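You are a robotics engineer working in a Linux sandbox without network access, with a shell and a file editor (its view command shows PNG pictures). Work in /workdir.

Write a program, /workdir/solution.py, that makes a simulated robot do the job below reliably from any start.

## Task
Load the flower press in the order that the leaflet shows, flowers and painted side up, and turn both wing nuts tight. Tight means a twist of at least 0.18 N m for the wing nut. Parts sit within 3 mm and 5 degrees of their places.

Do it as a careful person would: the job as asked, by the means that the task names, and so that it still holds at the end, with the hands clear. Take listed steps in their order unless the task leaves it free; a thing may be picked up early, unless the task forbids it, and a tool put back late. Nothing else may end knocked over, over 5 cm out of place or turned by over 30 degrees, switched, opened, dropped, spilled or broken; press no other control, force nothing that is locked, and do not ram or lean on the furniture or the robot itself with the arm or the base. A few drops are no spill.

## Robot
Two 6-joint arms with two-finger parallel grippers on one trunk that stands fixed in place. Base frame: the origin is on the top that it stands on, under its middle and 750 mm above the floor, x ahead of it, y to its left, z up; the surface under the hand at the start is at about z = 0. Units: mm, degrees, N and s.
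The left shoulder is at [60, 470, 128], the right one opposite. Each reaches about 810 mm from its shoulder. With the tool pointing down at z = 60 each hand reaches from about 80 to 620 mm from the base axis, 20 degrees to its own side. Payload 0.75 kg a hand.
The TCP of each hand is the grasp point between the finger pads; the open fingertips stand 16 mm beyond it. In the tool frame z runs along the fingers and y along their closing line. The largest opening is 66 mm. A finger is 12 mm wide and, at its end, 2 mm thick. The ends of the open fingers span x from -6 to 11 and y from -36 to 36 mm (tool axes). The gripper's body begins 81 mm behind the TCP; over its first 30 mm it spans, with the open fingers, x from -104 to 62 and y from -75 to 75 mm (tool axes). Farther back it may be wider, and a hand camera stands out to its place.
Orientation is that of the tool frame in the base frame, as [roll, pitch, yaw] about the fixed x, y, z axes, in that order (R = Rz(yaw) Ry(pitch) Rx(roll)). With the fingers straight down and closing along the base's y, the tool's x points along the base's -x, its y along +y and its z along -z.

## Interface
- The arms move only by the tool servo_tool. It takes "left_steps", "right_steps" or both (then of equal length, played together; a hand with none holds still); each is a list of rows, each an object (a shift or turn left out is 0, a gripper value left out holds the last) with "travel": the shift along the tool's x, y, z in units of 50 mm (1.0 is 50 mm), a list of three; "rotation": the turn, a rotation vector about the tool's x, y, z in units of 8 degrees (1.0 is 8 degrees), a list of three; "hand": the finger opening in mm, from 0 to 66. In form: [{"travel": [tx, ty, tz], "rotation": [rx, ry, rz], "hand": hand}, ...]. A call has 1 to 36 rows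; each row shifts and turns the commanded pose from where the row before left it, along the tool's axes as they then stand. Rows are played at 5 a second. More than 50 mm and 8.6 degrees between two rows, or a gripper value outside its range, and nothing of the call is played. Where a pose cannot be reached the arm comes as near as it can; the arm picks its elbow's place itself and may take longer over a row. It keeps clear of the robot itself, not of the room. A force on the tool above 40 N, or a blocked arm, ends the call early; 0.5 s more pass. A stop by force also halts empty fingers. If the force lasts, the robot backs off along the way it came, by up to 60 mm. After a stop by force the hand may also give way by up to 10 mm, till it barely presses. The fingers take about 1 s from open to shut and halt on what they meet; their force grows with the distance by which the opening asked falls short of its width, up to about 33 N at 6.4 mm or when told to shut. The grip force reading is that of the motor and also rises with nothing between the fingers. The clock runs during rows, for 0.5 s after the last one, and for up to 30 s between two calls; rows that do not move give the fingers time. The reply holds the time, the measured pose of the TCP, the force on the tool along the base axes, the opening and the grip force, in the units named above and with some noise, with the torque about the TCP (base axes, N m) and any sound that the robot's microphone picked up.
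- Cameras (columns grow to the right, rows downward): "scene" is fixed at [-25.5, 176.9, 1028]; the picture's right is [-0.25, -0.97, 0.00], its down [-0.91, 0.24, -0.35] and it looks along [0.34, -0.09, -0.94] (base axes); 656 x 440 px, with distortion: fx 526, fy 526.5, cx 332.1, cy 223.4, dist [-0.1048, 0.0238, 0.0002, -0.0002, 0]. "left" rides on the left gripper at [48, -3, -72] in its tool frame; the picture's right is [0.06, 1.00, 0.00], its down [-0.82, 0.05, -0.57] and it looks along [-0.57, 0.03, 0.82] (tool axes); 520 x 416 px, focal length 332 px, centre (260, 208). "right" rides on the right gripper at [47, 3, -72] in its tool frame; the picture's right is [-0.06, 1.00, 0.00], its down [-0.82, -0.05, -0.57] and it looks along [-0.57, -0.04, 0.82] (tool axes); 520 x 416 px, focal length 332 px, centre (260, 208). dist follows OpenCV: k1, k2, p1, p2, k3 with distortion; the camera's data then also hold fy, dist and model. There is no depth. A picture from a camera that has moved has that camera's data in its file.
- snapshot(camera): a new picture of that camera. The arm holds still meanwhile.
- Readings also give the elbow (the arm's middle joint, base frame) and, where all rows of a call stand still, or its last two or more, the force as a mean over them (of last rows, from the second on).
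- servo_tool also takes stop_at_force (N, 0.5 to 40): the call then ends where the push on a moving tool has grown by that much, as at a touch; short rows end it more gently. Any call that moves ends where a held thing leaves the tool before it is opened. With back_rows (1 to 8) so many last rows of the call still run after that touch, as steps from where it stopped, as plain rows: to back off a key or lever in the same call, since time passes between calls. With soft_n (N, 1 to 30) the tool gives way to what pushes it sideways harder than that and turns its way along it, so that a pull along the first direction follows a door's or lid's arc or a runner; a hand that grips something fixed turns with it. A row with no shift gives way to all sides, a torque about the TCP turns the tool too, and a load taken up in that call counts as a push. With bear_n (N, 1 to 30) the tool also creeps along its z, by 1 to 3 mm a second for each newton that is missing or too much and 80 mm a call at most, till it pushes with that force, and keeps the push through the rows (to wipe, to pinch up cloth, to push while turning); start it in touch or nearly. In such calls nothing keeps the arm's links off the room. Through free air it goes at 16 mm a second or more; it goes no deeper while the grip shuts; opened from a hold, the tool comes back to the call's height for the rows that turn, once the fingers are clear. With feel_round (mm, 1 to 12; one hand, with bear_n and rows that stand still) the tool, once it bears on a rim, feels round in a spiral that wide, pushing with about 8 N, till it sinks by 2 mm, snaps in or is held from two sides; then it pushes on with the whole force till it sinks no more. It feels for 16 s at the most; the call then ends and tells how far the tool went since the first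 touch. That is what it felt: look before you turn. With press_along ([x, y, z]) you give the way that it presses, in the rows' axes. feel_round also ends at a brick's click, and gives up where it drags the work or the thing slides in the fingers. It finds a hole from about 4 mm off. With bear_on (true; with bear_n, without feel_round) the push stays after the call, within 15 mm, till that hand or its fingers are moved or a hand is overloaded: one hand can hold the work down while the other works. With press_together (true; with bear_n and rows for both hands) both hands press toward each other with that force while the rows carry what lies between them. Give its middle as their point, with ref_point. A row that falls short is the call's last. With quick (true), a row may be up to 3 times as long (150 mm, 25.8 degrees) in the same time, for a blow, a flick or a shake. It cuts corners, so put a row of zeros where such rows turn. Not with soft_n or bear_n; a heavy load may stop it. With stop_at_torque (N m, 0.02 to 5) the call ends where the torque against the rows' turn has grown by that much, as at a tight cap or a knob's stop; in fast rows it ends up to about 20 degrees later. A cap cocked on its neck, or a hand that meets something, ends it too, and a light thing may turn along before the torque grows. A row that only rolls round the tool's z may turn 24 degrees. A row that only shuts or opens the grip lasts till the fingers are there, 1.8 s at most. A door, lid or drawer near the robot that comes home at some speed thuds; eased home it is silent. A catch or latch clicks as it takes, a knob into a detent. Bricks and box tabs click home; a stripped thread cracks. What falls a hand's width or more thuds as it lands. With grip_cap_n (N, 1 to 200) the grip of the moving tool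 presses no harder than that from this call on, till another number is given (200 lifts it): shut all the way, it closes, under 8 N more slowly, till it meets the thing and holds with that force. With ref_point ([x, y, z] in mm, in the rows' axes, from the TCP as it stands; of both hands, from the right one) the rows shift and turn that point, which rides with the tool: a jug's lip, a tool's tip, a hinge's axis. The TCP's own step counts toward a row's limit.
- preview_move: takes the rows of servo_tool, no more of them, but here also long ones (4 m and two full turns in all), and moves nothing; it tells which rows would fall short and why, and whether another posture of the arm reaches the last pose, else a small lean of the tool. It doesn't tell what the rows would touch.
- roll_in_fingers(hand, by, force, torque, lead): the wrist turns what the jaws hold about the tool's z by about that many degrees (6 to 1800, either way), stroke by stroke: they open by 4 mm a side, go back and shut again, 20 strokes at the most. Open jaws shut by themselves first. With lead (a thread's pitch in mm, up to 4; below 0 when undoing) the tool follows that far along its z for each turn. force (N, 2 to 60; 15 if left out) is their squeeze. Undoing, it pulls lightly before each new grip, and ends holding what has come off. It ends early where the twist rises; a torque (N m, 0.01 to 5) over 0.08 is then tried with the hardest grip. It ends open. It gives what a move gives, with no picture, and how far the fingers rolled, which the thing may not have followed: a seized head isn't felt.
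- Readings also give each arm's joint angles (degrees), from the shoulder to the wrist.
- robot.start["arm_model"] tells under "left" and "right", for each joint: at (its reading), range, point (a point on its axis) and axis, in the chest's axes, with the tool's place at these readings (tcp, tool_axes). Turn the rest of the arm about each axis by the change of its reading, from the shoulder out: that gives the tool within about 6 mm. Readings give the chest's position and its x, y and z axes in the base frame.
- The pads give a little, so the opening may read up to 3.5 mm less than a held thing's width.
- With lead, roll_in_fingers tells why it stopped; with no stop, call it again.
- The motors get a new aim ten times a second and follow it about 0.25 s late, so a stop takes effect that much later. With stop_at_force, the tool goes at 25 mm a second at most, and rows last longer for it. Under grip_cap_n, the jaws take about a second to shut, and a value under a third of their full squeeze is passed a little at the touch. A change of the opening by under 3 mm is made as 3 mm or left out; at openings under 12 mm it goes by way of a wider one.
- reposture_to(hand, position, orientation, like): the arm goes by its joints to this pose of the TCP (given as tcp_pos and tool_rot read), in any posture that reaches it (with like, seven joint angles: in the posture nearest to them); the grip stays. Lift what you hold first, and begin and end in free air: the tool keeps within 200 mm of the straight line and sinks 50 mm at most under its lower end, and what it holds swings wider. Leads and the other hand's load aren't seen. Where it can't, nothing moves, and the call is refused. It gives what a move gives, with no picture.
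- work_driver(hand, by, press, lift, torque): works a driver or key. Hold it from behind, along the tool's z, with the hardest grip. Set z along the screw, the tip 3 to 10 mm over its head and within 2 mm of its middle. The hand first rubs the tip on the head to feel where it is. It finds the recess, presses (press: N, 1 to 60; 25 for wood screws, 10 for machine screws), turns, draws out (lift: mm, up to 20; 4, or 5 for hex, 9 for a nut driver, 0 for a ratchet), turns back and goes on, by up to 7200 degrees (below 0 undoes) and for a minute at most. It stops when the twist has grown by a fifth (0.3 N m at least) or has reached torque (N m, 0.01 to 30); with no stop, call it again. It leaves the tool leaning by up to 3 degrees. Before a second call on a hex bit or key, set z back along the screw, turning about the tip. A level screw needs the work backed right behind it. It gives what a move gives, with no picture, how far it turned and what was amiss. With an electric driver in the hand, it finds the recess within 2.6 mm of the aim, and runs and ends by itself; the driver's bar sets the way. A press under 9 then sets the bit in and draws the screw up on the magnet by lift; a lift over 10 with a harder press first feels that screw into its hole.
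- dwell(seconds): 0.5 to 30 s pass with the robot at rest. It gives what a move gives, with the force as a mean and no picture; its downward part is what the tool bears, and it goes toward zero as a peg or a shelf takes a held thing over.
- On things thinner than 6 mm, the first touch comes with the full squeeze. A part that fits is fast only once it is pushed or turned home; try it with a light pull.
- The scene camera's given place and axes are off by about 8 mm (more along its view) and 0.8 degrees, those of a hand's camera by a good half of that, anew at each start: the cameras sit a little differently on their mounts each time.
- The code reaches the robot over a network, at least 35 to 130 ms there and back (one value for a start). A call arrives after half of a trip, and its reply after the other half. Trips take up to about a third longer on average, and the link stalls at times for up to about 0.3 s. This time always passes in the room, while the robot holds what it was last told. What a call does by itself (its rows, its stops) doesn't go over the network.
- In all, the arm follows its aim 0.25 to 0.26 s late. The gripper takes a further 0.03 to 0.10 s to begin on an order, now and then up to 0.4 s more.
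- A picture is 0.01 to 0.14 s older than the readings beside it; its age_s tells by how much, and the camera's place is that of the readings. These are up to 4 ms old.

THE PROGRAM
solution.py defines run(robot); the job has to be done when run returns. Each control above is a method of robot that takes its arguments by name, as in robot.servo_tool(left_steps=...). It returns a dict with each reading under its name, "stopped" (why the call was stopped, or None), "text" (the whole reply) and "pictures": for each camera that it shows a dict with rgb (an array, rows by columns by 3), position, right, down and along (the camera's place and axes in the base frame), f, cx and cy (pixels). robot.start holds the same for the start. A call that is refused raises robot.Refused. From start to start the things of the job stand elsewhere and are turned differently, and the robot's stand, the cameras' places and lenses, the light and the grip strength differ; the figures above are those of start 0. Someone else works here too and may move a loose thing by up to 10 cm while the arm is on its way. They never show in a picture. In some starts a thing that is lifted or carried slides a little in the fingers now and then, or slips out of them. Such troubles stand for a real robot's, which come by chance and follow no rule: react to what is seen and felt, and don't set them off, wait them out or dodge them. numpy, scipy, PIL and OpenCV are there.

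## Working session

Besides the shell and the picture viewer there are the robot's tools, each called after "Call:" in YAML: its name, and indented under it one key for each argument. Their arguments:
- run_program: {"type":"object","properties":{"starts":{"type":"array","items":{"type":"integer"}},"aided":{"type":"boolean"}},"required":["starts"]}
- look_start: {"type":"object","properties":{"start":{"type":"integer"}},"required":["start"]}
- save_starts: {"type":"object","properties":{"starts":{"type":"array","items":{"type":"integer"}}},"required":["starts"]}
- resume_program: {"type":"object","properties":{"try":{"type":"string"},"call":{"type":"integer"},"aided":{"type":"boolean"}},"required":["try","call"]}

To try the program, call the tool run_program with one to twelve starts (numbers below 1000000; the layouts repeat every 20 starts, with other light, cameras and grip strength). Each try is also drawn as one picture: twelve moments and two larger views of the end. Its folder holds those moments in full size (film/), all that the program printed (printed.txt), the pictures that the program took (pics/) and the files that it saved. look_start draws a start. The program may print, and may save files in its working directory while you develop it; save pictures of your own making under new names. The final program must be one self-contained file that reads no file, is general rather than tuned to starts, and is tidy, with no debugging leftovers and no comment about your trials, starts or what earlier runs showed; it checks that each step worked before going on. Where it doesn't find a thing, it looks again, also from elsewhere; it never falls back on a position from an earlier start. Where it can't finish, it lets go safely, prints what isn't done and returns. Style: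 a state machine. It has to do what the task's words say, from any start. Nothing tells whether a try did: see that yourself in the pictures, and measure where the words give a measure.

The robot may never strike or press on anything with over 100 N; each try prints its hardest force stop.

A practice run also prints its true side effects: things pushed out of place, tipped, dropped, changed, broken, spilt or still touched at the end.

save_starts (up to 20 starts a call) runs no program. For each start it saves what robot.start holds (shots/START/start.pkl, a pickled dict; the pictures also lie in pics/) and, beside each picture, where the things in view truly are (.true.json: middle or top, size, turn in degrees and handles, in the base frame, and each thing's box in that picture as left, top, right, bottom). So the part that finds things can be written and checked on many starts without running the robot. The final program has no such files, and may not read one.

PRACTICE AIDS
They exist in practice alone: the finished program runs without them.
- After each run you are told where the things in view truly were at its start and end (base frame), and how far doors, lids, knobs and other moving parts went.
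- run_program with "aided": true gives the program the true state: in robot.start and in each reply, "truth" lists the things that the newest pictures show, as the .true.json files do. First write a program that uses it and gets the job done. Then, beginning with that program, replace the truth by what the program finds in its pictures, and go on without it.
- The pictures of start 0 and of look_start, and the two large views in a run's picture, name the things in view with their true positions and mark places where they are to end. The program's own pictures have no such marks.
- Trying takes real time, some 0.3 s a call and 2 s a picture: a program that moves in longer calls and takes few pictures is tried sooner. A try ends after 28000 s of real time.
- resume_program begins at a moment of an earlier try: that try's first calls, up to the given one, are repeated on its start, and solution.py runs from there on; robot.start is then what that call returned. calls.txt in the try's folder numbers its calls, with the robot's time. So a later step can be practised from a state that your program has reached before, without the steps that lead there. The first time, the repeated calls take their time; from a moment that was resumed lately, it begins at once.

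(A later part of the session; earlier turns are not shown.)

View /workdir/v/m.png

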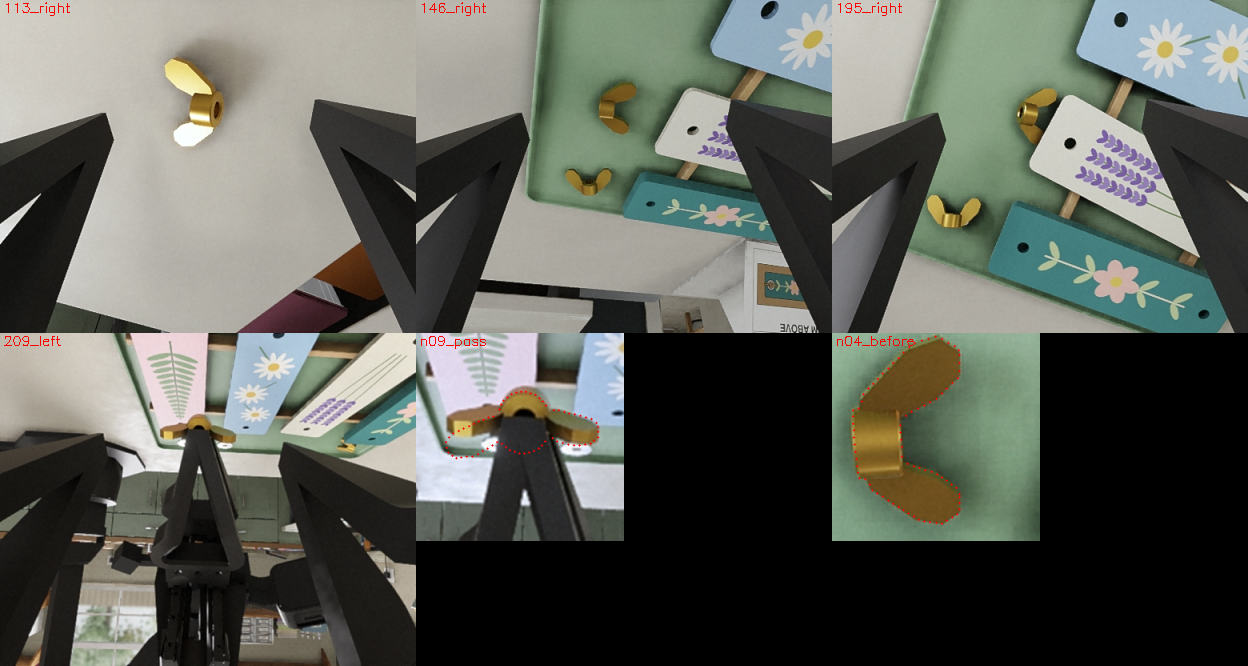

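```bash
cd /workdir; wc -l src/*.py; cat src/a_head.py src/c_arm.py
```

```text
  224 src/a_head.py
  564 src/b_view.py
  320 src/c_arm.py
  106 src/d_hand.py
  160 src/e_job.py
  134 src/f_plates.py
  210 src/g_nuts.py
  190 src/h_states.py
 1908 total
"""Loads the flower press in the leaflet's order and tightens both wing nuts.

Lengths are in mm, angles in degrees. A pose is a 4 x 4 matrix. "Read" poses are those the motors
report; "true" poses include the joint and camera errors, which each arm measures with its own camera.
"""
import collections
import itertools

import cv2
import numpy as np
from scipy.optimize import linear_sum_assignment

# Parts
PLATE_LENGTH, PLATE_WIDTH, HOLE_X, HOLE_R = 170.0, 52.0, 68.0, 3.4
THICKNESS = {"card": 4.0, "lavender": 4.0, "fern": 4.0, "daisy": 4.0, "board": 10.0, "spacer": 13.0, "washer": 2.0,
             "nut": 16.5}
RING_RADIUS = {"spacer": 10.0, "washer": 10.8}
RING_BEVEL = {"spacer": 0.75, "washer": 0.3}
BASE_LENGTH, BASE_WIDTH, BASE_TOP, BASE_SIDE = 209.0, 83.3, 14.2, 10.5
BOLT_R, BOLT_TOP = 3.0, 80.0
# A wing nut's frame lies midway between its wing tips, with y along the wings.
HUB_R, HUB_TOP, HUB_MIDDLE, WING_HALF, NUT_MIDDLE, NUT_SPAN, PITCH = 6.8, -7.2, -11.8, 1.6, -6.5, 36.8, 1.0
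WING = np.array([(6, -14.9), (9.4, -13.9), (17.4, -4.2), (18.4, 0.3), (16.1, 4), (11.9, 4.1), (8.1, -0.4), (5.3, -6.7)])
RAIL_TOP, TRAY_FLOOR, TRAY_RIM = 14.0, 5.0, 12.0

# Hand, in the tool frame. The finger's outline is given from its inner face at the tip.
FINGER = np.array([[13.8, 12.4, -10.0], [8.2, 1.8, 16.1], [8.2, 0.2, 16.1], [-1.5, 0.1, 15.9], [-15.8, 4.0, -25.0]])
TIP_X, TIP_Z, PAD_X, OPEN = 3.3, 16.0, 2.5, 66.0
TRAVEL_Z = 125.0
HAND_BOXES = [((-120, -26, -137), (-40, 26, -92)), ((-25, -78, -97), (25, 78, -71)), ((20, -15, -92), (62, 15, -69)),
              ((-30, -58, -72), (30, 58, -30)), ((-45, -45, -265), (45, 45, -97))]
HAND_POINTS = np.array([point for low, high in HAND_BOXES for point in itertools.product(*np.linspace(low, high, 3).T)])

# The leaflet is a standing tent card. Its frame lies in the middle of its front foot, with x toward its back.
LEAFLET_WIDTH, LEAFLET_HEIGHT, LEAFLET_LEAN = 420.0, 265.0, 28.0

# Both hands reach both bolts from straight above only while the base lies along x at this place.
WORK_X, BASE_GYRATION = 270.0, 105.0

# A nut is run down in full strokes for this many degrees, then in steps till the wrist reads this twist (N m).
# The reading includes the wrist's friction, so it is set well above the 0.18 N m asked for.
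FREE_RUN, TIGHT = 1600.0, 0.42
# Where the wing tips lie along the tool's z in a turning grip: there they catch in the fingers' hollows.
NUT_DEPTH = -8.0

# Joint friction: the middle and the half width of the band of commands in which a joint stays put.
BAND_MIDDLE = np.array([0.0, -0.35, 0.15, 0.1, -0.1, 0.0])
BAND = np.array([0.4, 0.7, -0.8, 0.35, 0.5, 0.4])
SHOULDER = np.eye(6)[1]

X, Y, Z = np.eye(3)
UPSIDE_DOWN = np.diag([-1.0, 1.0, -1.0])


class Trouble(Exception):
    """A step did not work out."""


# ---------------------------------------------------------------- geometry

def rot(vector):
    return cv2.Rodrigues(np.radians(np.asarray(vector, float)))[0]


def rotvec(matrix):
    return np.degrees(cv2.Rodrigues(np.ascontiguousarray(matrix[:3, :3]))[0].ravel())


def frame(rotation=None, position=(0, 0, 0)):
    pose = np.eye(4)
    if rotation is not None:
        pose[:3, :3] = rotation
    pose[:3, 3] = position
    return pose


def shift(x=0.0, y=0.0, z=0.0):
    return frame(None, (x, y, z))


def turn(axis, angle):
    return frame(rot(np.asarray(axis, float) * angle))


def flat(x, y, z, yaw):
    return frame(rot(Z * yaw), (x, y, z))


def twist(six):
    return frame(rot(six[3:]), six[:3])


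def untwist(pose):
    return np.r_[pose[:3, 3], rotvec(pose)]


def inv(pose):
    return frame(pose[:3, :3].T, -pose[:3, :3].T @ pose[:3, 3])


def apply(pose, points):
    return np.asarray(points, float) @ pose[:3, :3].T + pose[:3, 3]


def unit(vector):
    return vector / (np.linalg.norm(vector, axis=-1, keepdims=True) + 1e-12)


def heading(pose):
    return np.degrees(np.arctan2(pose[1, 0], pose[0, 0]))


def tilt(pose):
    return np.degrees(np.arccos(np.clip(pose[2, 2], -1, 1)))


def wrap(angle, period=360.0):
    return (angle + period / 2) % period - period / 2


def levelled(pose, z, near):
    """A pose laid level at height z, and turned by half a turn if that brings its heading closer to near."""
    return flat(*pose[:2, 3], z, near + wrap(heading(pose) - near, 180))


def apart(a, b):
    """Level distance between two poses."""
    return np.linalg.norm(a[:2, 3] - b[:2, 3])


def pointing_down(position, yaw, pitch=0.0):
    """A tool pose whose camera faces along the heading yaw; pitch turns its gaze toward the vertical."""
    return frame(rot(Z * yaw) @ rot(Y * pitch) @ UPSIDE_DOWN, position)


def astride(point, across, down, depth):
    """The tool pose that closes along across, points as near to down as it can, and has a point at this depth."""
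    down = unit(down - across * (across @ down))
    return frame(np.c_[np.cross(across, down), across, down], point) @ shift(-PAD_X, 0, -depth)


def above_floor(pose, opening, floor):
    """A tool pose drawn back along the fingers, if need be, till their tips clear this height."""
    tips = apply(pose, [(x, y, TIP_Z) for x in FINGER[2:4, 0] for y in (opening / 2, -opening / 2)])
    return pose @ shift(z=max(0.0, floor - tips[:, 2].min()) / pose[2, 2])


def gauss_newton(residuals, x, rounds, step=0.01):
    """Minimises the sum of squares of what residuals(x) gives; returns x and the normal matrix."""
    for _ in range(rounds):
        r = residuals(x)
        jac = np.stack([(residuals(x + e * step) - r) / step for e in np.eye(len(x))], 1)
        normal = jac.T @ jac + 1e-9 * np.eye(len(x))
        x = x - np.linalg.solve(normal, jac.T @ r)
    return x, normal


class Chain:
    """The kinematics of one arm."""

    MOVING = [0, 1, 3, 4, 5, 6]

    def __init__(self, start, side):
        model = start["arm_model"][side]
        chest = frame(np.array(start["chest axes"]).T, start["chest position"])
        self.home = np.array(model["at"])[self.MOVING]
        self.limits = np.array(model["range"])[self.MOVING]
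        self.points = apply(chest, np.array(model["point"])[self.MOVING])
        self.axes = unit(np.array(model["axis"])[self.MOVING] @ chest[:3, :3].T)
        self.tool = read_pose(start, side)
        self.shoulder = self.points[1]

    def forward(self, q):
        """The tool's pose, and each joint's axis and a point on it."""
        pose, axes, points = np.eye(4), [], []
        for axis, point, angle in zip(self.axes, self.points, q - self.home):
            axes.append(pose[:3, :3] @ axis)
            points.append(pose[:3, :3] @ point + pose[:3, 3])
            rotation = rot(axis * angle)
            pose = pose @ frame(rotation, point - rotation @ point)
        return pose @ self.tool, np.array(axes), np.array(points)

    def pose(self, q):
        return self.forward(q)[0]

    def jacobian(self, q):
        pose, axes, points = self.forward(q)
        return pose, np.vstack([np.radians(np.cross(axes, pose[:3, 3] - points)).T, axes.T])

    def inverse(self, pose, q=None):
        """Joint angles for a pose, elbow up and wrist unflipped unless q says otherwise; None if there are none."""
        seeded = q is not None
        if not seeded:
            q = self.home * [1, 1, 1, 0, 1, 1]
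            way, was = pose[:2, 3] - self.shoulder[:2], self.tool[:2, 3] - self.shoulder[:2]
            q[0] += self.axes[0, 2] * wrap(np.degrees(np.arctan2(way[1], way[0]) - np.arctan2(was[1], was[0])))
            rest = self.pose(q)[:3, :3].T @ pose[:3, :3]
            spin = np.degrees(np.arctan2(rest[1, 0] - rest[0, 1], rest[0, 0] + rest[1, 1]))
            q[5] += spin * np.sign(self.axes[5] @ self.tool[:3, 2])
        for _ in range(40):
            now, jac = self.jacobian(q)
            error = np.r_[pose[:3, 3] - now[:3, 3], rotvec(pose[:3, :3] @ now[:3, :3].T)]
            if np.abs(error).max() < 2e-3:
                return q if seeded else np.r_[q[:5], wrap(q[5])]
            change = np.linalg.solve(jac.T @ jac + 1e-6 * np.eye(6), jac.T @ error)
            q = q + change * min(1.0, 20 / np.abs(change).max())
        return None

    def margin(self, q):
        """Degrees left to the nearest joint limit, stretched elbow or straight wrist."""
        if q is None:
            return -1e3
        return min((q - self.limits[:, 0]).min(), (self.limits[:, 1] - q).min(), q[2] - 12, q[4] - 12)


def read_pose(reply, side):
    roll, pitch, yaw = reply[side + "_tool_rot"]
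    return frame(rot(Z * yaw) @ rot(Y * pitch) @ rot(X * roll), reply[side + "_tcp_pos"])


def camera_pose(picture):
    u, _, vt = np.linalg.svd(np.array([picture["right"], picture["down"], picture["along"]], float).T)
    return frame(u @ vt, picture["position"])


# ---------------------------------------------------------------- arms

class Link:
    """The robot, and its latest readings."""

    def __init__(self, robot):
        self.robot, self.reply, self.leaflet = robot, robot.start, None

    def servo(self, **arguments):
        self.reply = self.robot.servo_tool(**arguments)
        return self.reply["stopped"]

    def clear(self, points, margin):
        """Whether all these points keep this far from the leaflet."""
        if self.leaflet is None:
            return True
        x, y, z = np.atleast_2d(apply(inv(self.leaflet), points)).T
        behind = x > z * np.tan(np.radians(LEAFLET_LEAN)) - margin
        return not (behind & (abs(y) < LEAFLET_WIDTH / 2 + margin) & (z < LEAFLET_HEIGHT + margin)).any()

    def picture(self, side):
        return self.robot.snapshot(camera=side)["pictures"][side]


class Arm:
    """One arm with its camera. It takes true poses and keeps track of the pose last commanded."""

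    # The errors: six joint offsets, the sag of shoulder and elbow, the camera's shift and turn on its mount.
    ERROR_SPREAD = np.array([0.7, 1.0, 1.0, 3.0, 3.0, 3.0, 0.5, 0.5, 4.0, 4.0, 8.0, 0.4, 0.4, 0.4])

    def __init__(self, link, side):
        start = link.robot.start
        self.link, self.side, self.sign = link, side, 1 if side == "left" else -1
        self.chain, self.other = Chain(start, side), None
        self.aim, self.adrift = self.chain.tool.copy(), False
        self.q = self.chain.home.copy()
        self.nominal_mount = inv(self.chain.tool) @ camera_pose(start["pictures"][side])
        self.errors, self.doubt = np.zeros(14), 15.0
        self.white = np.ones(3, np.float32)
        self.finger_fit, self.sightings = None, []

    # Where the arm is

    @property
    def mount(self):
        return self.nominal_mount @ twist(self.errors[8:])

    def joint_errors(self, q):
        _, _, points = self.chain.forward(q)
        reach = np.linalg.norm(points[4, :2] - points[[1, 2], :2], axis=1)
        return self.errors[:6] + np.r_[0, self.errors[6:8] * (reach - 330) / 330, 0, 0, 0]

    def true_pose(self, q):
        return self.chain.pose(q + self.joint_errors(q))

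    def solve(self, pose, near=None):
        """The joint readings at which the tool truly has this pose; None if out of reach."""
        q = self.chain.inverse(pose, near)
        return None if q is None else q - self.joint_errors(q - self.errors[:6])

    def reaches(self, pose, margin=3.0):
        return self.link.clear(apply(pose, HAND_POINTS), 12) and self.chain.margin(self.solve(pose)) > margin

    @property
    def pose(self):
        return self.true_pose(self.q)

    @property
    def opening(self):
        return self.link.reply[self.side + "_gripper_width"]

    def outward(self, position):
        """The heading from the shoulder to a place: the wrist's roll is at its middle there."""
        way = np.asarray(position)[:2] - self.chain.shoulder[:2]
        return np.degrees(np.arctan2(way[1], way[0]))

    @property
    def command(self):
        """The joint readings last commanded."""
        return self.chain.inverse(self.aim, self.q) - BAND_MIDDLE

    # Moving

    def rows(self, poses, step, swing):
        rows = []
        for pose in poses:
            way, about = pose[:3, 3] - self.aim[:3, 3], rotvec(inv(self.aim) @ pose)
            count = int(max(1, np.ceil(np.linalg.norm(way) / step), np.ceil(np.linalg.norm(about) / swing)))
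            for _ in range(count):
                travel = self.aim[:3, :3].T @ way / count
                rows.append({"travel": (travel / 50).tolist(), "rotation": (about / count / 8).tolist()})
                self.aim = self.aim @ frame(rot(about / count), travel)
        return rows

    def play(self, rows, **options):
        """Plays rows; returns why they were stopped, or None."""
        stopped = None
        while rows and not stopped:
            stopped = self.link.servo(**{self.side + "_steps": rows[:36]}, **options)
            rows = rows[36:]
        for arm in (self, self.other):
            read = read_pose(self.link.reply, arm.side)
            arm.q = arm.chain.inverse(read, np.array(self.link.reply[arm.side + "_joint angles"])[Chain.MOVING])
            if stopped:
                arm.aim, arm.adrift = read, True
        if stopped:
            self.aim = self.chain.pose(self.q + BAND_MIDDLE)
        return stopped

    def follow(self, joints, step=48.0, swing=8.4, rest=0, hand=None, **options):
        """Commands these joint readings in turn, each allowing for the middle of the friction band."""
        rows = self.rows([self.chain.pose(q + BAND_MIDDLE) for q in joints], step, swing) + [{} for _ in range(rest)]
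        if hand is not None:
            rows[0]["hand"] = hand
        return self.play(rows, **options)

    def line(self, start, pose, step):
        """Joint readings along a straight line from the readings start to a true pose."""
        goal = self.solve(pose)
        if self.chain.margin(goal) < 0:
            raise Trouble(f"the {self.side} hand cannot reach {np.round(pose[:3, 3])}")
        a, b = self.chain.pose(start), self.chain.pose(goal)
        count = int(max(1, np.ceil(np.linalg.norm(b[:3, 3] - a[:3, 3]) / step), np.ceil(np.abs(goal - start).max() / 9),
                        np.ceil(np.linalg.norm(rotvec(inv(a) @ b)) / 7.5)))
        path = []
        for t in np.arange(1, count + 1) / count:
            between = start + t * (goal - start)
            q = self.chain.inverse(frame(self.chain.pose(between)[:3, :3], a[:3, 3] + t * (b - a)[:3, 3]), between)
            path.append(between if self.chain.margin(q) < 0 else q)
        return path

    def path(self, poses, step):
        path = [self.q]
        for pose in poses:
            path += self.line(path[-1], pose, step)
        return path[1:]

    def move(self, *poses, step=35.0, **options):
        return self.follow(self.path(poses, step), **options)

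    def raised(self, pose, height):
        """A pose lifted to this height, and drawn toward the shoulder as far as the reach requires."""
        pose = shift(z=height - pose[2, 3]) @ pose
        inward = unit((self.chain.shoulder - pose[:3, 3]) * [1, 1, 0])
        return next((shift(*inward * way) @ pose for way in range(0, 120, 8)
                     if self.reaches(shift(*inward * way) @ pose)), pose)

    def travel(self, pose, height=TRAVEL_Z, **options):
        """Goes to a pose by way of a height that clears the bolts, and round the leaflet."""
        ways = [self.raised(end, height) for end in (self.pose, pose) if end[2, 3] < height - 15]
        if not all(self.link.clear(apply(self.true_pose(q), HAND_POINTS), 10) for q in self.path(ways + [pose], 35)):
            start, end = (self.raised(end, max(height, end[2, 3])) for end in (self.pose, pose))
            ways = [start, *(shift(min(0, 410 - way[0, 3])) @ way for way in (start, end)), end]
        if self.move(*ways, pose, **options):
            raise Trouble(f"the {self.side} arm was stopped on its way")
        if self.adrift and pose[2, 3] > 95:
            self.anchor()

    @staticmethod
    def shaking(q, count=12):
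        """A dying quiver of all joints, which leaves each near the middle of its friction band."""
        return [q + size * BAND for size in np.linspace(3.2, 1.0, count) * (-1) ** np.arange(count)] + [q]

    def hover(self, pose, within, lever=0.0, rounds=4):
        """Shakes the arm to rest at a pose in free air; returns the joint command that holds it there.

        It goes on till the miss, in the tool's axes, is small against within (x, y, z); a degree of yaw counts
        as lever millimetres.
        """
        goal, bias = self.solve(pose), np.zeros(6)
        path = self.line(self.q, pose, 20.0)
        for count in range(1, rounds + 1):
            command = goal + bias
            if self.follow(path + self.shaking(command), rest=1):
                raise Trouble(f"the {self.side} arm was stopped while lining up")
            miss = untwist(inv(pose) @ self.pose)
            if np.linalg.norm(miss[:3] / within) + lever * abs(miss[5]) / within[1] < 1:
                break
            path, bias = [], bias + (goal - self.q) / count
        return command

    def down(self, q):
        """The turn of the shoulder alone that lowers the tool by a millimetre; the other joints stay put in it."""
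        return -SHOULDER / self.chain.jacobian(q)[1][2, 1]

    def sink(self, command, way, quiver=0.0, rows=12):
        """Lowers the tool by the shoulder from where this command holds it; returns the new command.

        A quiver of the other joints lets a held part find its way sideways.
        """
        end = command + SHOULDER * (self.q + BAND - command) + way * self.down(self.q)
        path = [command + t * (end - command) + quiver * (t > 0.3) * (-1) ** i * BAND * (1 - SHOULDER)
                for i, t in enumerate(np.arange(1, rows + 1) / rows)]
        self.follow(path + [end])
        return end

    def rise(self, command, way):
        """Lifts the tool by the shoulder alone; returns the new command."""
        end = command + SHOULDER * (self.q - BAND - command) - way * self.down(self.q)
        self.follow([command + t * (end - command) for t in (0.25, 0.5, 0.75, 1.0)], rest=1)
        return end

    def ease(self, command):
        """Takes the drive off the shoulder, so that the tool neither creeps on nor presses."""
        self.follow([command + SHOULDER * (self.q - command)])

    def touch_down(self, pose, rise, within):
        """Lines up this far above a pose and lowers the tool into it, or onto what is in the way."""
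        goal = self.solve(pose)
        command = self.hover(self.true_pose(goal - rise * self.down(goal)), within)
        for more in (0.0, 2.0, 4.0):
            left = (self.pose - pose)[2, 3]
            if left > 0.7:
                command = self.sink(command, min(left + more, 7 if more else rise + 6), rows=2 + int(left / 4))
        self.ease(command)

    def anchor(self):
        """Makes the commanded pose known again after a call that was stopped."""
        read = self.chain.pose(self.q)
        angles = [np.arctan2(read[2, 1], read[2, 2]), -np.arcsin(read[2, 0]), np.arctan2(read[1, 0], read[0, 0])]
        try:
            self.link.reply = self.link.robot.reposture_to(
                hand=self.side, position=read[:3, 3].tolist(), orientation=np.degrees(angles).tolist(),
                like=self.link.reply[self.side + "_joint angles"])
            self.aim, self.adrift = read, False
        except self.link.robot.Refused:
            pass

    def roll(self, angle, step=22.5):
        """Rows that turn the tool about its own axis; a positive angle does a nut up."""
        count = int(np.ceil(abs(angle) / step))
        self.aim = self.aim @ turn(Z, angle)
        return [{"rotation": [0, 0, angle / count / 8]} for _ in range(count)]

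    def grip(self, opening, force=200):
        self.play([{"hand": float(opening)}, {}, {}], grip_cap_n=force)
        return self.opening

    # Seeing

    def look(self):
        return View(self, self.link.picture(self.side), self.opening)

    def gaze(self, spot, yaw, distance, pitch=25.0, lead=0.2):
        """The tool pose from which the camera sees a spot, lead (radians) above the picture's middle."""
        pose = pointing_down((0, 0, 0), yaw, pitch)
        return shift(*(np.asarray(spot) - apply(pose @ self.mount, unit(Z - lead * Y) * distance))) @ pose

    def measure_fingers(self, view):
        """Finds the camera's place on its mount, and its white, from open fingers over the bare table."""
        grey = cv2.GaussianBlur(view.raw.max(2).astype(np.float32), (0, 0), 1.0)
        light = np.percentile(grey, 75)
        view.free = np.ones_like(view.free)
        view.lab = np.dstack([np.minimum(grey / light, 0.7) * 60, 0 * grey, 0 * grey]).astype(np.float32)
        outline, best = finger_outline(view.opening), (-np.inf, None)
        grid = np.arange(-13, 13.1, 0.7)
        offsets = np.array([(x, y, 0) for x in grid for y in grid])
        for depth in range(-26, 27, 2):
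            pose = shift(z=depth) @ inv(self.nominal_mount)
            points, _, across = view.trace(outline, pose)
            tried = view.project(apply(pose, points) + offsets[:, None])
            rise = view.sample(view.lab, tried + 3 * across) - view.sample(view.lab, tried - 3 * across)
            score = rise[..., 0].sum(1)
            best = max(best, (score.max(), shift(*offsets[score.argmax()]) @ pose), key=lambda entry: entry[0])
        fit = view.fit(outline, best[1], [9, 9, 9, 0.4, 0.4, 0.4])
        if not fit.good(0.7):
            return False
        self.finger_fit = fit
        self.errors[8:] = untwist(inv(self.nominal_mount) @ inv(fit.pose))
        pixels = view.raw[view.free_of_fingers() & (grey > 0.75 * light)].astype(np.float32) + 1
        ratios = pixels / pixels[:, 1:2]
        plain = (abs(np.log(ratios[:, 0])) < 0.13) & (abs(np.log(ratios[:, 2])) < 0.14)
        unclipped = plain & (pixels.max(1) < 254)
        self.white = np.median(ratios[unclipped if unclipped.sum() > 3000 else plain], 0)
        return True

    def note(self, view, name, z, fit):
        """Keeps a sighting of a thing that lies level at height z, for calibrate()."""
        slack = np.linalg.inv(fit.firmness + 1e-4 * np.eye(6)) + np.diag([0.15] * 3 + [0.05] * 3) ** 2
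        self.sightings.append((view.q, name, z, fit.seen, np.linalg.cholesky(np.linalg.inv(slack)).T))

    def calibrate(self):
        """Fits the arm's errors to all sightings; returns the things' poses and the typical misfit."""
        places = {}
        for q, name, z, seen, _ in self.sightings:
            pose = self.true_pose(q) @ self.mount @ seen
            places.setdefault(name, flat(*pose[:2, 3], z, heading(pose)))
        names = list(places)
        finger_weight = np.linalg.cholesky(np.linalg.inv(
            np.linalg.inv(self.finger_fit.firmness + 1e-4 * np.eye(6)) + np.diag([0.4] * 3 + [0.3] * 3) ** 2)).T

        def placed(x):
            return {name: places[name] @ flat(*x[14 + 3 * i:16 + 3 * i], 0, x[16 + 3 * i]) for i, name in enumerate(names)}

        def misfits(x):
            self.errors, poses, cameras, out = x[:14], placed(x), {}, []
            mount = self.mount
            for q, name, _, seen, weight in self.sightings:
                if id(q) not in cameras:
                    cameras[id(q)] = self.true_pose(q) @ mount
                error = untwist(inv(cameras[id(q)] @ seen) @ poses[name])
                if abs(error[5]) > 90 or np.abs(error[3:]).max() > 90:
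                    error = untwist(inv(cameras[id(q)] @ seen) @ poses[name] @ turn(Z, 180))
                out.append(weight @ error)
            return np.array(out)

        def residuals(x):
            body = (misfits(x) * trust[:, None]).ravel()
            fingers = finger_weight @ untwist(inv(self.finger_fit.pose) @ inv(self.mount))
            return np.r_[body, fingers, (x[:14] - usual) / self.ERROR_SPREAD, x[14:] / 100]

        usual = np.r_[self.errors[0], np.zeros(13)]
        x, trust = np.r_[self.errors, np.zeros(3 * len(names))], np.ones(len(self.sightings))
        for _ in range(5):
            x, _ = gauss_newton(residuals, x, 1)
            sizes = np.linalg.norm(misfits(x), axis=1)
            trust = 1 / np.sqrt(1 + (sizes / max(4.0, 1.5 * np.median(sizes))) ** 2)
        return placed(x), np.median(sizes)
```

```bash
cd /workdir; cat src/d_hand.py src/e_job.py
```

```text
# ---------------------------------------------------------------- what a hand knows

class Hand(Arm):
    """An arm, what it holds, and the poses of the plates as its own camera has found them."""

    def __init__(self, link, side, kinds):
        super().__init__(link, side)
        self.kinds, self.things, self.glints = kinds, {}, []
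        self.hearsay, self.taken_from = np.eye(4), None

    def stand_by(self):
        """Goes to the pose beside the work place from which this hand watches while the other one works."""
        pose = pointing_down((WORK_X, self.sign * 205, 200), -self.sign * 90)
        if np.abs(untwist(inv(pose) @ self.pose)).max() > 15:
            self.travel(pose, hand=OPEN, rest=2)

    def take(self, name, width, force=200):
        """Closes the fingers on a thing of this width."""
        if abs(self.grip(0, force) - width + 1.5) > 3.5:
            raise Trouble(f"the {name} was missed")
        self.taken_from = self.pose

    def let_go(self, opening):
        self.taken_from = None
        self.grip(opening)

    def back_out(self, height=TRAVEL_Z):
        """Draws the hand back along its fingers up to this height."""
        pose = self.pose
        for way in np.arange(min(120.0, (pose[2, 3] - height) / min(pose[2, 2], -0.5)), 8, -12):
            if self.chain.margin(self.solve(pose @ shift(z=-way))) > 0:
                self.move(pose @ shift(z=-way), step=20)
                return

    def empty(self):
        """Puts what the hand holds back where it came from, and lifts the hand clear."""
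        place, self.taken_from = self.taken_from, None
        if place is not None and self.opening > 5:
            self.back_out()
            self.travel(shift(z=25) @ place)
            self.touch_down(place, 15, (2, 2, 5))
        self.grip(min(OPEN, self.opening + 16) if self.opening > 1.5 else 0)
        self.back_out()

    def find_fingers(self):
        for x, y in ((150, 170), (110, 200), (130, 140), (180, 120)):
            self.travel(pointing_down((x, self.sign * y, 130), 0, 20), hand=OPEN, rest=2)
            if self.measure_fingers(self.look()):
                return
        raise Trouble(f"the {self.side} camera does not see its fingers")

    def view_from(self, spot, yaw, distance, pitch=20.0, lean=0.0):
        """Looks at a spot, more aslant than asked if the reach requires it; None if even that fails."""
        spot = np.asarray(spot, float)
        for less in range(0, 41, 5):
            pose = self.gaze(spot, yaw, distance, pitch - less)
            pose = shift(*spot) @ turn(rot(Z * yaw) @ X, lean) @ shift(*-spot) @ pose
            if self.reaches(pose, 8):
                self.travel(pose, hand=OPEN, rest=2)
                return self.look()
        return None

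    def sweep(self, spots, distance=300.0, pitch=15.0):
        """Views of these spots, which are given for the left side, and then of the rest of this hand's side."""
        rest = ((330, 130), (200, 260), (470, 250), (470, 420), (230, 450), (350, 560), (420, 0), (200, 0))
        for x, y in (*spots, *rest):
            spot = (x, self.sign * y, 12)
            view = self.view_from(spot, self.outward(spot), distance, pitch)
            if view:
                yield view

    def take_stock(self, view, search):
        """Notes the plates on the tray in a view, and calibrates the arm on them."""
        if search:
            found = [(kind, fit) for kind in self.kinds for fit in view.plates(kind) if fit.pose[0, 3] < 520]
        else:
            found = [(kind, view.locate(plate_outline(kind), pose, 8, 4)) for (kind, _), pose in self.things.items()
                     if view.share(view.free, pose, PLATE_LENGTH, PLATE_WIDTH)[1] > 0.6]
        for kind, fit in found:
            if fit.good(0.7, 50):
                name = next((name for name, pose in self.things.items() if name[0] == kind
                             and apart(pose, fit.pose) < 35), (kind, len(self.sightings)))
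                self.note(view, name, RAIL_TOP + THICKNESS[kind], fit)
        if self.sightings:
            self.things = self.calibrate()[0]
            self.doubt = max(1.0, 15 / len({id(sighting[0]) for sighting in self.sightings}) ** 1.5)

    def survey(self):
        """Finds the plates on this hand's tray, and measures the arm's errors on them."""
        self.errors, self.doubt, self.sightings, self.things = np.zeros(14), 15.0, [], {}
        self.find_fingers()
        tray = np.array([340.0, self.sign * 275, 15])
        views = [(0, 340, 25, 0), (-60, 290, 20, 8), (60, 290, 20, -8), (120, 250, 5, 8), (0, 250, 0, 0), (-120, 250, 5, -8)]
        for count, (swing, distance, pitch, lean) in enumerate(views):
            view = self.view_from(tray, self.outward(tray) + swing, distance, pitch, lean)
            if view:
                self.take_stock(view, search=count < 3 or not self.things)
        if not self.things:
            raise Trouble(f"the {self.side} hand finds no plates")

    def swivelled(self, angle):
        """The move that a turn of the whole arm about its first joint gives to all it has seen."""
        foot = self.chain.points[0]
        return shift(*foot) @ turn(self.chain.axes[0], angle) @ shift(*-foot)

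# ---------------------------------------------------------------- the work

def trailing(base, end, targets, steps=12):
    """The ways (x, y, heading) that the base takes when one bolt is dragged straight to each of the targets."""
    lever = end * HOLE_X
    bolt = apply(base, X * lever)[:2]
    step, yaw, path = (targets - bolt) / steps, np.full(len(targets), np.radians(heading(base))), []
    for count in range(1, steps + 1):
        yaw = yaw + (np.cos(yaw) * step[:, 1] - np.sin(yaw) * step[:, 0]) * lever / (BASE_GYRATION ** 2 + lever ** 2)
        path.append(np.c_[bolt + count * step - lever * np.c_[np.cos(yaw), np.sin(yaw)], np.degrees(yaw)])


class Bench:
    """Both hands, the press, and the skills that the states are made of."""

    def __init__(self, robot):
        self.link = Link(robot)
        self.left = Hand(self.link, "left", ["card"])
        self.right = Hand(self.link, "right", ["lavender", "fern", "daisy", "board"])
        self.hands = [self.left, self.right]
        self.left.other, self.right.other = self.right, self.left
        self.base = self.home = self.lane = None
        self.stack, self.covered = 0.0, [0.0, 0.0]
        self.turned = {1: 0.0, -1: 0.0}

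    def use(self, hand):
        """Clears the middle of the table for this hand."""
        hand.other.stand_by()
        return hand

    # The base

    def base_in(self, view, search=True):
        """Finds the base in a view and keeps its pose; returns the fit, or None."""
        outline, fit = base_outline(self.stack, self.covered), None
        if view and self.base is not None:
            fit = view.locate(outline, self.base, 10, 6)
        if view and not (fit and fit.good(0.66)):
            fit = view.base(self.stack, self.covered) if search else None
        if fit:
            self.base = levelled(fit.pose, BASE_TOP, 0.0 if self.base is None else heading(self.base))
        return fit

    def find_base(self, hand):
        self.use(hand)
        spots = [(315, 0, 0), (315, -70, 30), (315, 70, -30), (230, 0, -50), (400, 0, 0)]
        for x, y, swing in ([] if self.base is None else [(*self.base[:2, 3], 0)]) + spots:
            if self.base_in(hand.view_from((x, y, 15), hand.outward((x, y)) + swing, 310)):
                return self.base
        raise Trouble("the base is not to be seen")

    def align_arms(self, seen):
        """Turns each arm's picture of the table about its first joint till both agree on the base."""
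        def residuals(angles):
            a, b = (hand.swivelled(angle) @ pose for hand, angle, pose in zip(self.hands, angles, seen))
            return np.r_[(a - b)[:2, 3], wrap(heading(a) - heading(b), 180) / 0.3, angles / 2]

        for hand, angle, pose in zip(self.hands, gauss_newton(residuals, np.zeros(2), 2)[0], seen):
            hand.errors[0] += angle
            hand.things = {name: hand.swivelled(angle) @ place for name, place in hand.things.items()}
            self.base = levelled(hand.swivelled(angle) @ pose, BASE_TOP, heading(self.base))

    def plan_drag(self):
        """The hand, the bolt and the base's way that bring it nearest to the work place, clear of the trays."""
        grid, plans = np.arange(-120, 121, 4.0), []
        for hand, end in itertools.product(self.hands, (1, -1)):
            bolt, shoulder = apply(self.base, X * end * HOLE_X)[:2], hand.chain.shoulder[:2]
            if np.linalg.norm(bolt - shoulder) < 565:
                targets = bolt + np.array([(x, y) for x in grid for y in grid])
                path = trailing(self.base, end, targets[np.linalg.norm(targets - shoulder, axis=1) < 560])
                x, y, yaw = path.transpose(2, 0, 1)
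                half = BASE_LENGTH / 2 * abs(np.sin(np.radians(yaw))) + BASE_WIDTH / 2 * abs(np.cos(np.radians(yaw)))
                over = np.maximum(y + half - self.lane[0], self.lane[1] - y + half).clip(0) + (WORK_X - 40 - x).clip(0)
                cost = ((x[-1] - WORK_X) ** 2 + y[-1] ** 2 + (1.7 * wrap(yaw[-1], 180)) ** 2
                        + (20 * (over - over[0].min()).clip(0).max(0)) ** 2 + 0.01 * np.linalg.norm(bolt - shoulder))
                plans.append((cost.min(), hand, end, path[:, cost.argmin()]))
        if not plans:
            raise Trouble("the base is out of reach")
        return min(plans, key=lambda plan: plan[0])[1:]

    def base_near(self, pose, distance, angle):
        return apart(self.base, pose) < distance and abs(wrap(heading(self.base) - heading(pose), 180)) < angle

    def bolt(self, end, height=0.0):
        """The pose of the far (1) or the near (-1) bolt at this height over the base's top."""
        return levelled(self.base, BASE_TOP + height, 0) @ shift(end * HOLE_X)

    def drag_base(self):
        """Drags the base by a bolt toward the work place."""
        hand, end, path = self.plan_drag()
        self.use(hand)
        bolt = apply(self.base, [end * HOLE_X, 0, self.stack + TIP_Z + 6])
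        grasp = pointing_down(bolt, hand.outward(bolt)) @ shift(-TIP_X)
        hand.travel(grasp, step=25, hand=40.0)
        if hand.grip(0) > 2:
            self.home = self.base if self.home is None else self.home
            hand.move(*(flat(x, y, BASE_TOP, yaw) @ inv(self.base) @ grasp for x, y, yaw in path), step=12)
            self.base = flat(*path[-1, :2], BASE_TOP, path[-1, 2])
        hand.grip(40)
        hand.travel(shift(z=TRAVEL_Z - hand.pose[2, 3]) @ hand.pose, hand=OPEN)
        self.find_base(hand)

    def slide_press(self, goal):
        """Takes the loaded press by its board, turns it and slides it to a pose."""
        hand = min(self.hands, key=lambda hand: max(apart(end, shift(*hand.chain.shoulder)) for end in (goal, self.base)))
        self.find_base(hand)
        self.home = self.base if self.home is None else self.home
        swing, middle = wrap(heading(goal) - heading(self.base)), self.base[:3, 3]
        yaw = heading(levelled(self.base, 0, hand.outward(middle) - swing / 2))
        grasp = pointing_down(middle + Z * (self.stack - THICKNESS["board"] + 1 + TIP_Z), yaw) @ shift(-TIP_X)
        hand.travel(shift(z=50) @ grasp, hand=OPEN)
        hand.touch_down(grasp, 20, (4, 2, 5))
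        if abs(hand.grip(0) - PLATE_WIDTH + 1.5) > 3.5:
            raise Trouble("the press was missed")
        held = inv(self.base) @ shift(z=3) @ grasp
        hand.move(self.base @ turn(Z, swing) @ held, goal @ held, step=12, rest=2)
        self.base = levelled(hand.pose @ inv(held), BASE_TOP, heading(goal))
        hand.grip(OPEN)
        hand.back_out()
        self.find_base(hand)

    def study_base(self):
        """Calibrates both arms on the base, and learns how to turn the watcher's sight of it into the worker's."""
        near, aside = {}, {}
        for hand in self.hands:
            self.use(hand)
            name, middle, yaw = ("base", len(hand.sightings)), self.base[:3, 3], wrap(heading(self.base), 180)
            views = [hand.view_from(middle, yaw - hand.sign * swing, 240, 15) for swing in (180, 90)]
            for back in (100, 60):
                hand.travel(pointing_down((middle[0] - back, middle[1], TRAVEL_Z), yaw), rest=3)
                views.append(hand.look())
            hand.stand_by()
            views.append(hand.look())
            hand.doubt = 3.0
            fits = [self.base_in(view, search=False) for view in views]
            if not all(fits[2:]):
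                raise Trouble("the base is not where it was")
            for view, fit in zip(views, fits):
                if fit:
                    hand.note(view, name, BASE_TOP, fit)
            hand.calibrate()
            hand.doubt = 1.0
            near[hand], aside[hand] = views[2:4], views[4]
        self.align_arms([self.sight(near[hand]) for hand in self.hands])
        for hand in self.hands:
            hand.hearsay = self.sight(near[hand]) @ inv(self.sight([aside[hand.other]]))

    def sight(self, views):
        """The base's pose as a mean over views that show it."""
        poses = [self.base for view in views if self.base_in(view, search=False)]
        if not poses:
            raise Trouble("the base is not where it was")
        return flat(*np.mean([pose[:3, 3] for pose in poses], 0), heading(poses[0]) + np.mean(
            [wrap(heading(pose) - heading(poses[0])) for pose in poses]))

    def watch(self, hand):
        """The base's pose for a working hand, as the other hand sees it; its x axis points away from the robot."""
        return levelled(hand.hearsay @ self.sight([hand.other.look()]), BASE_TOP, 0)
```

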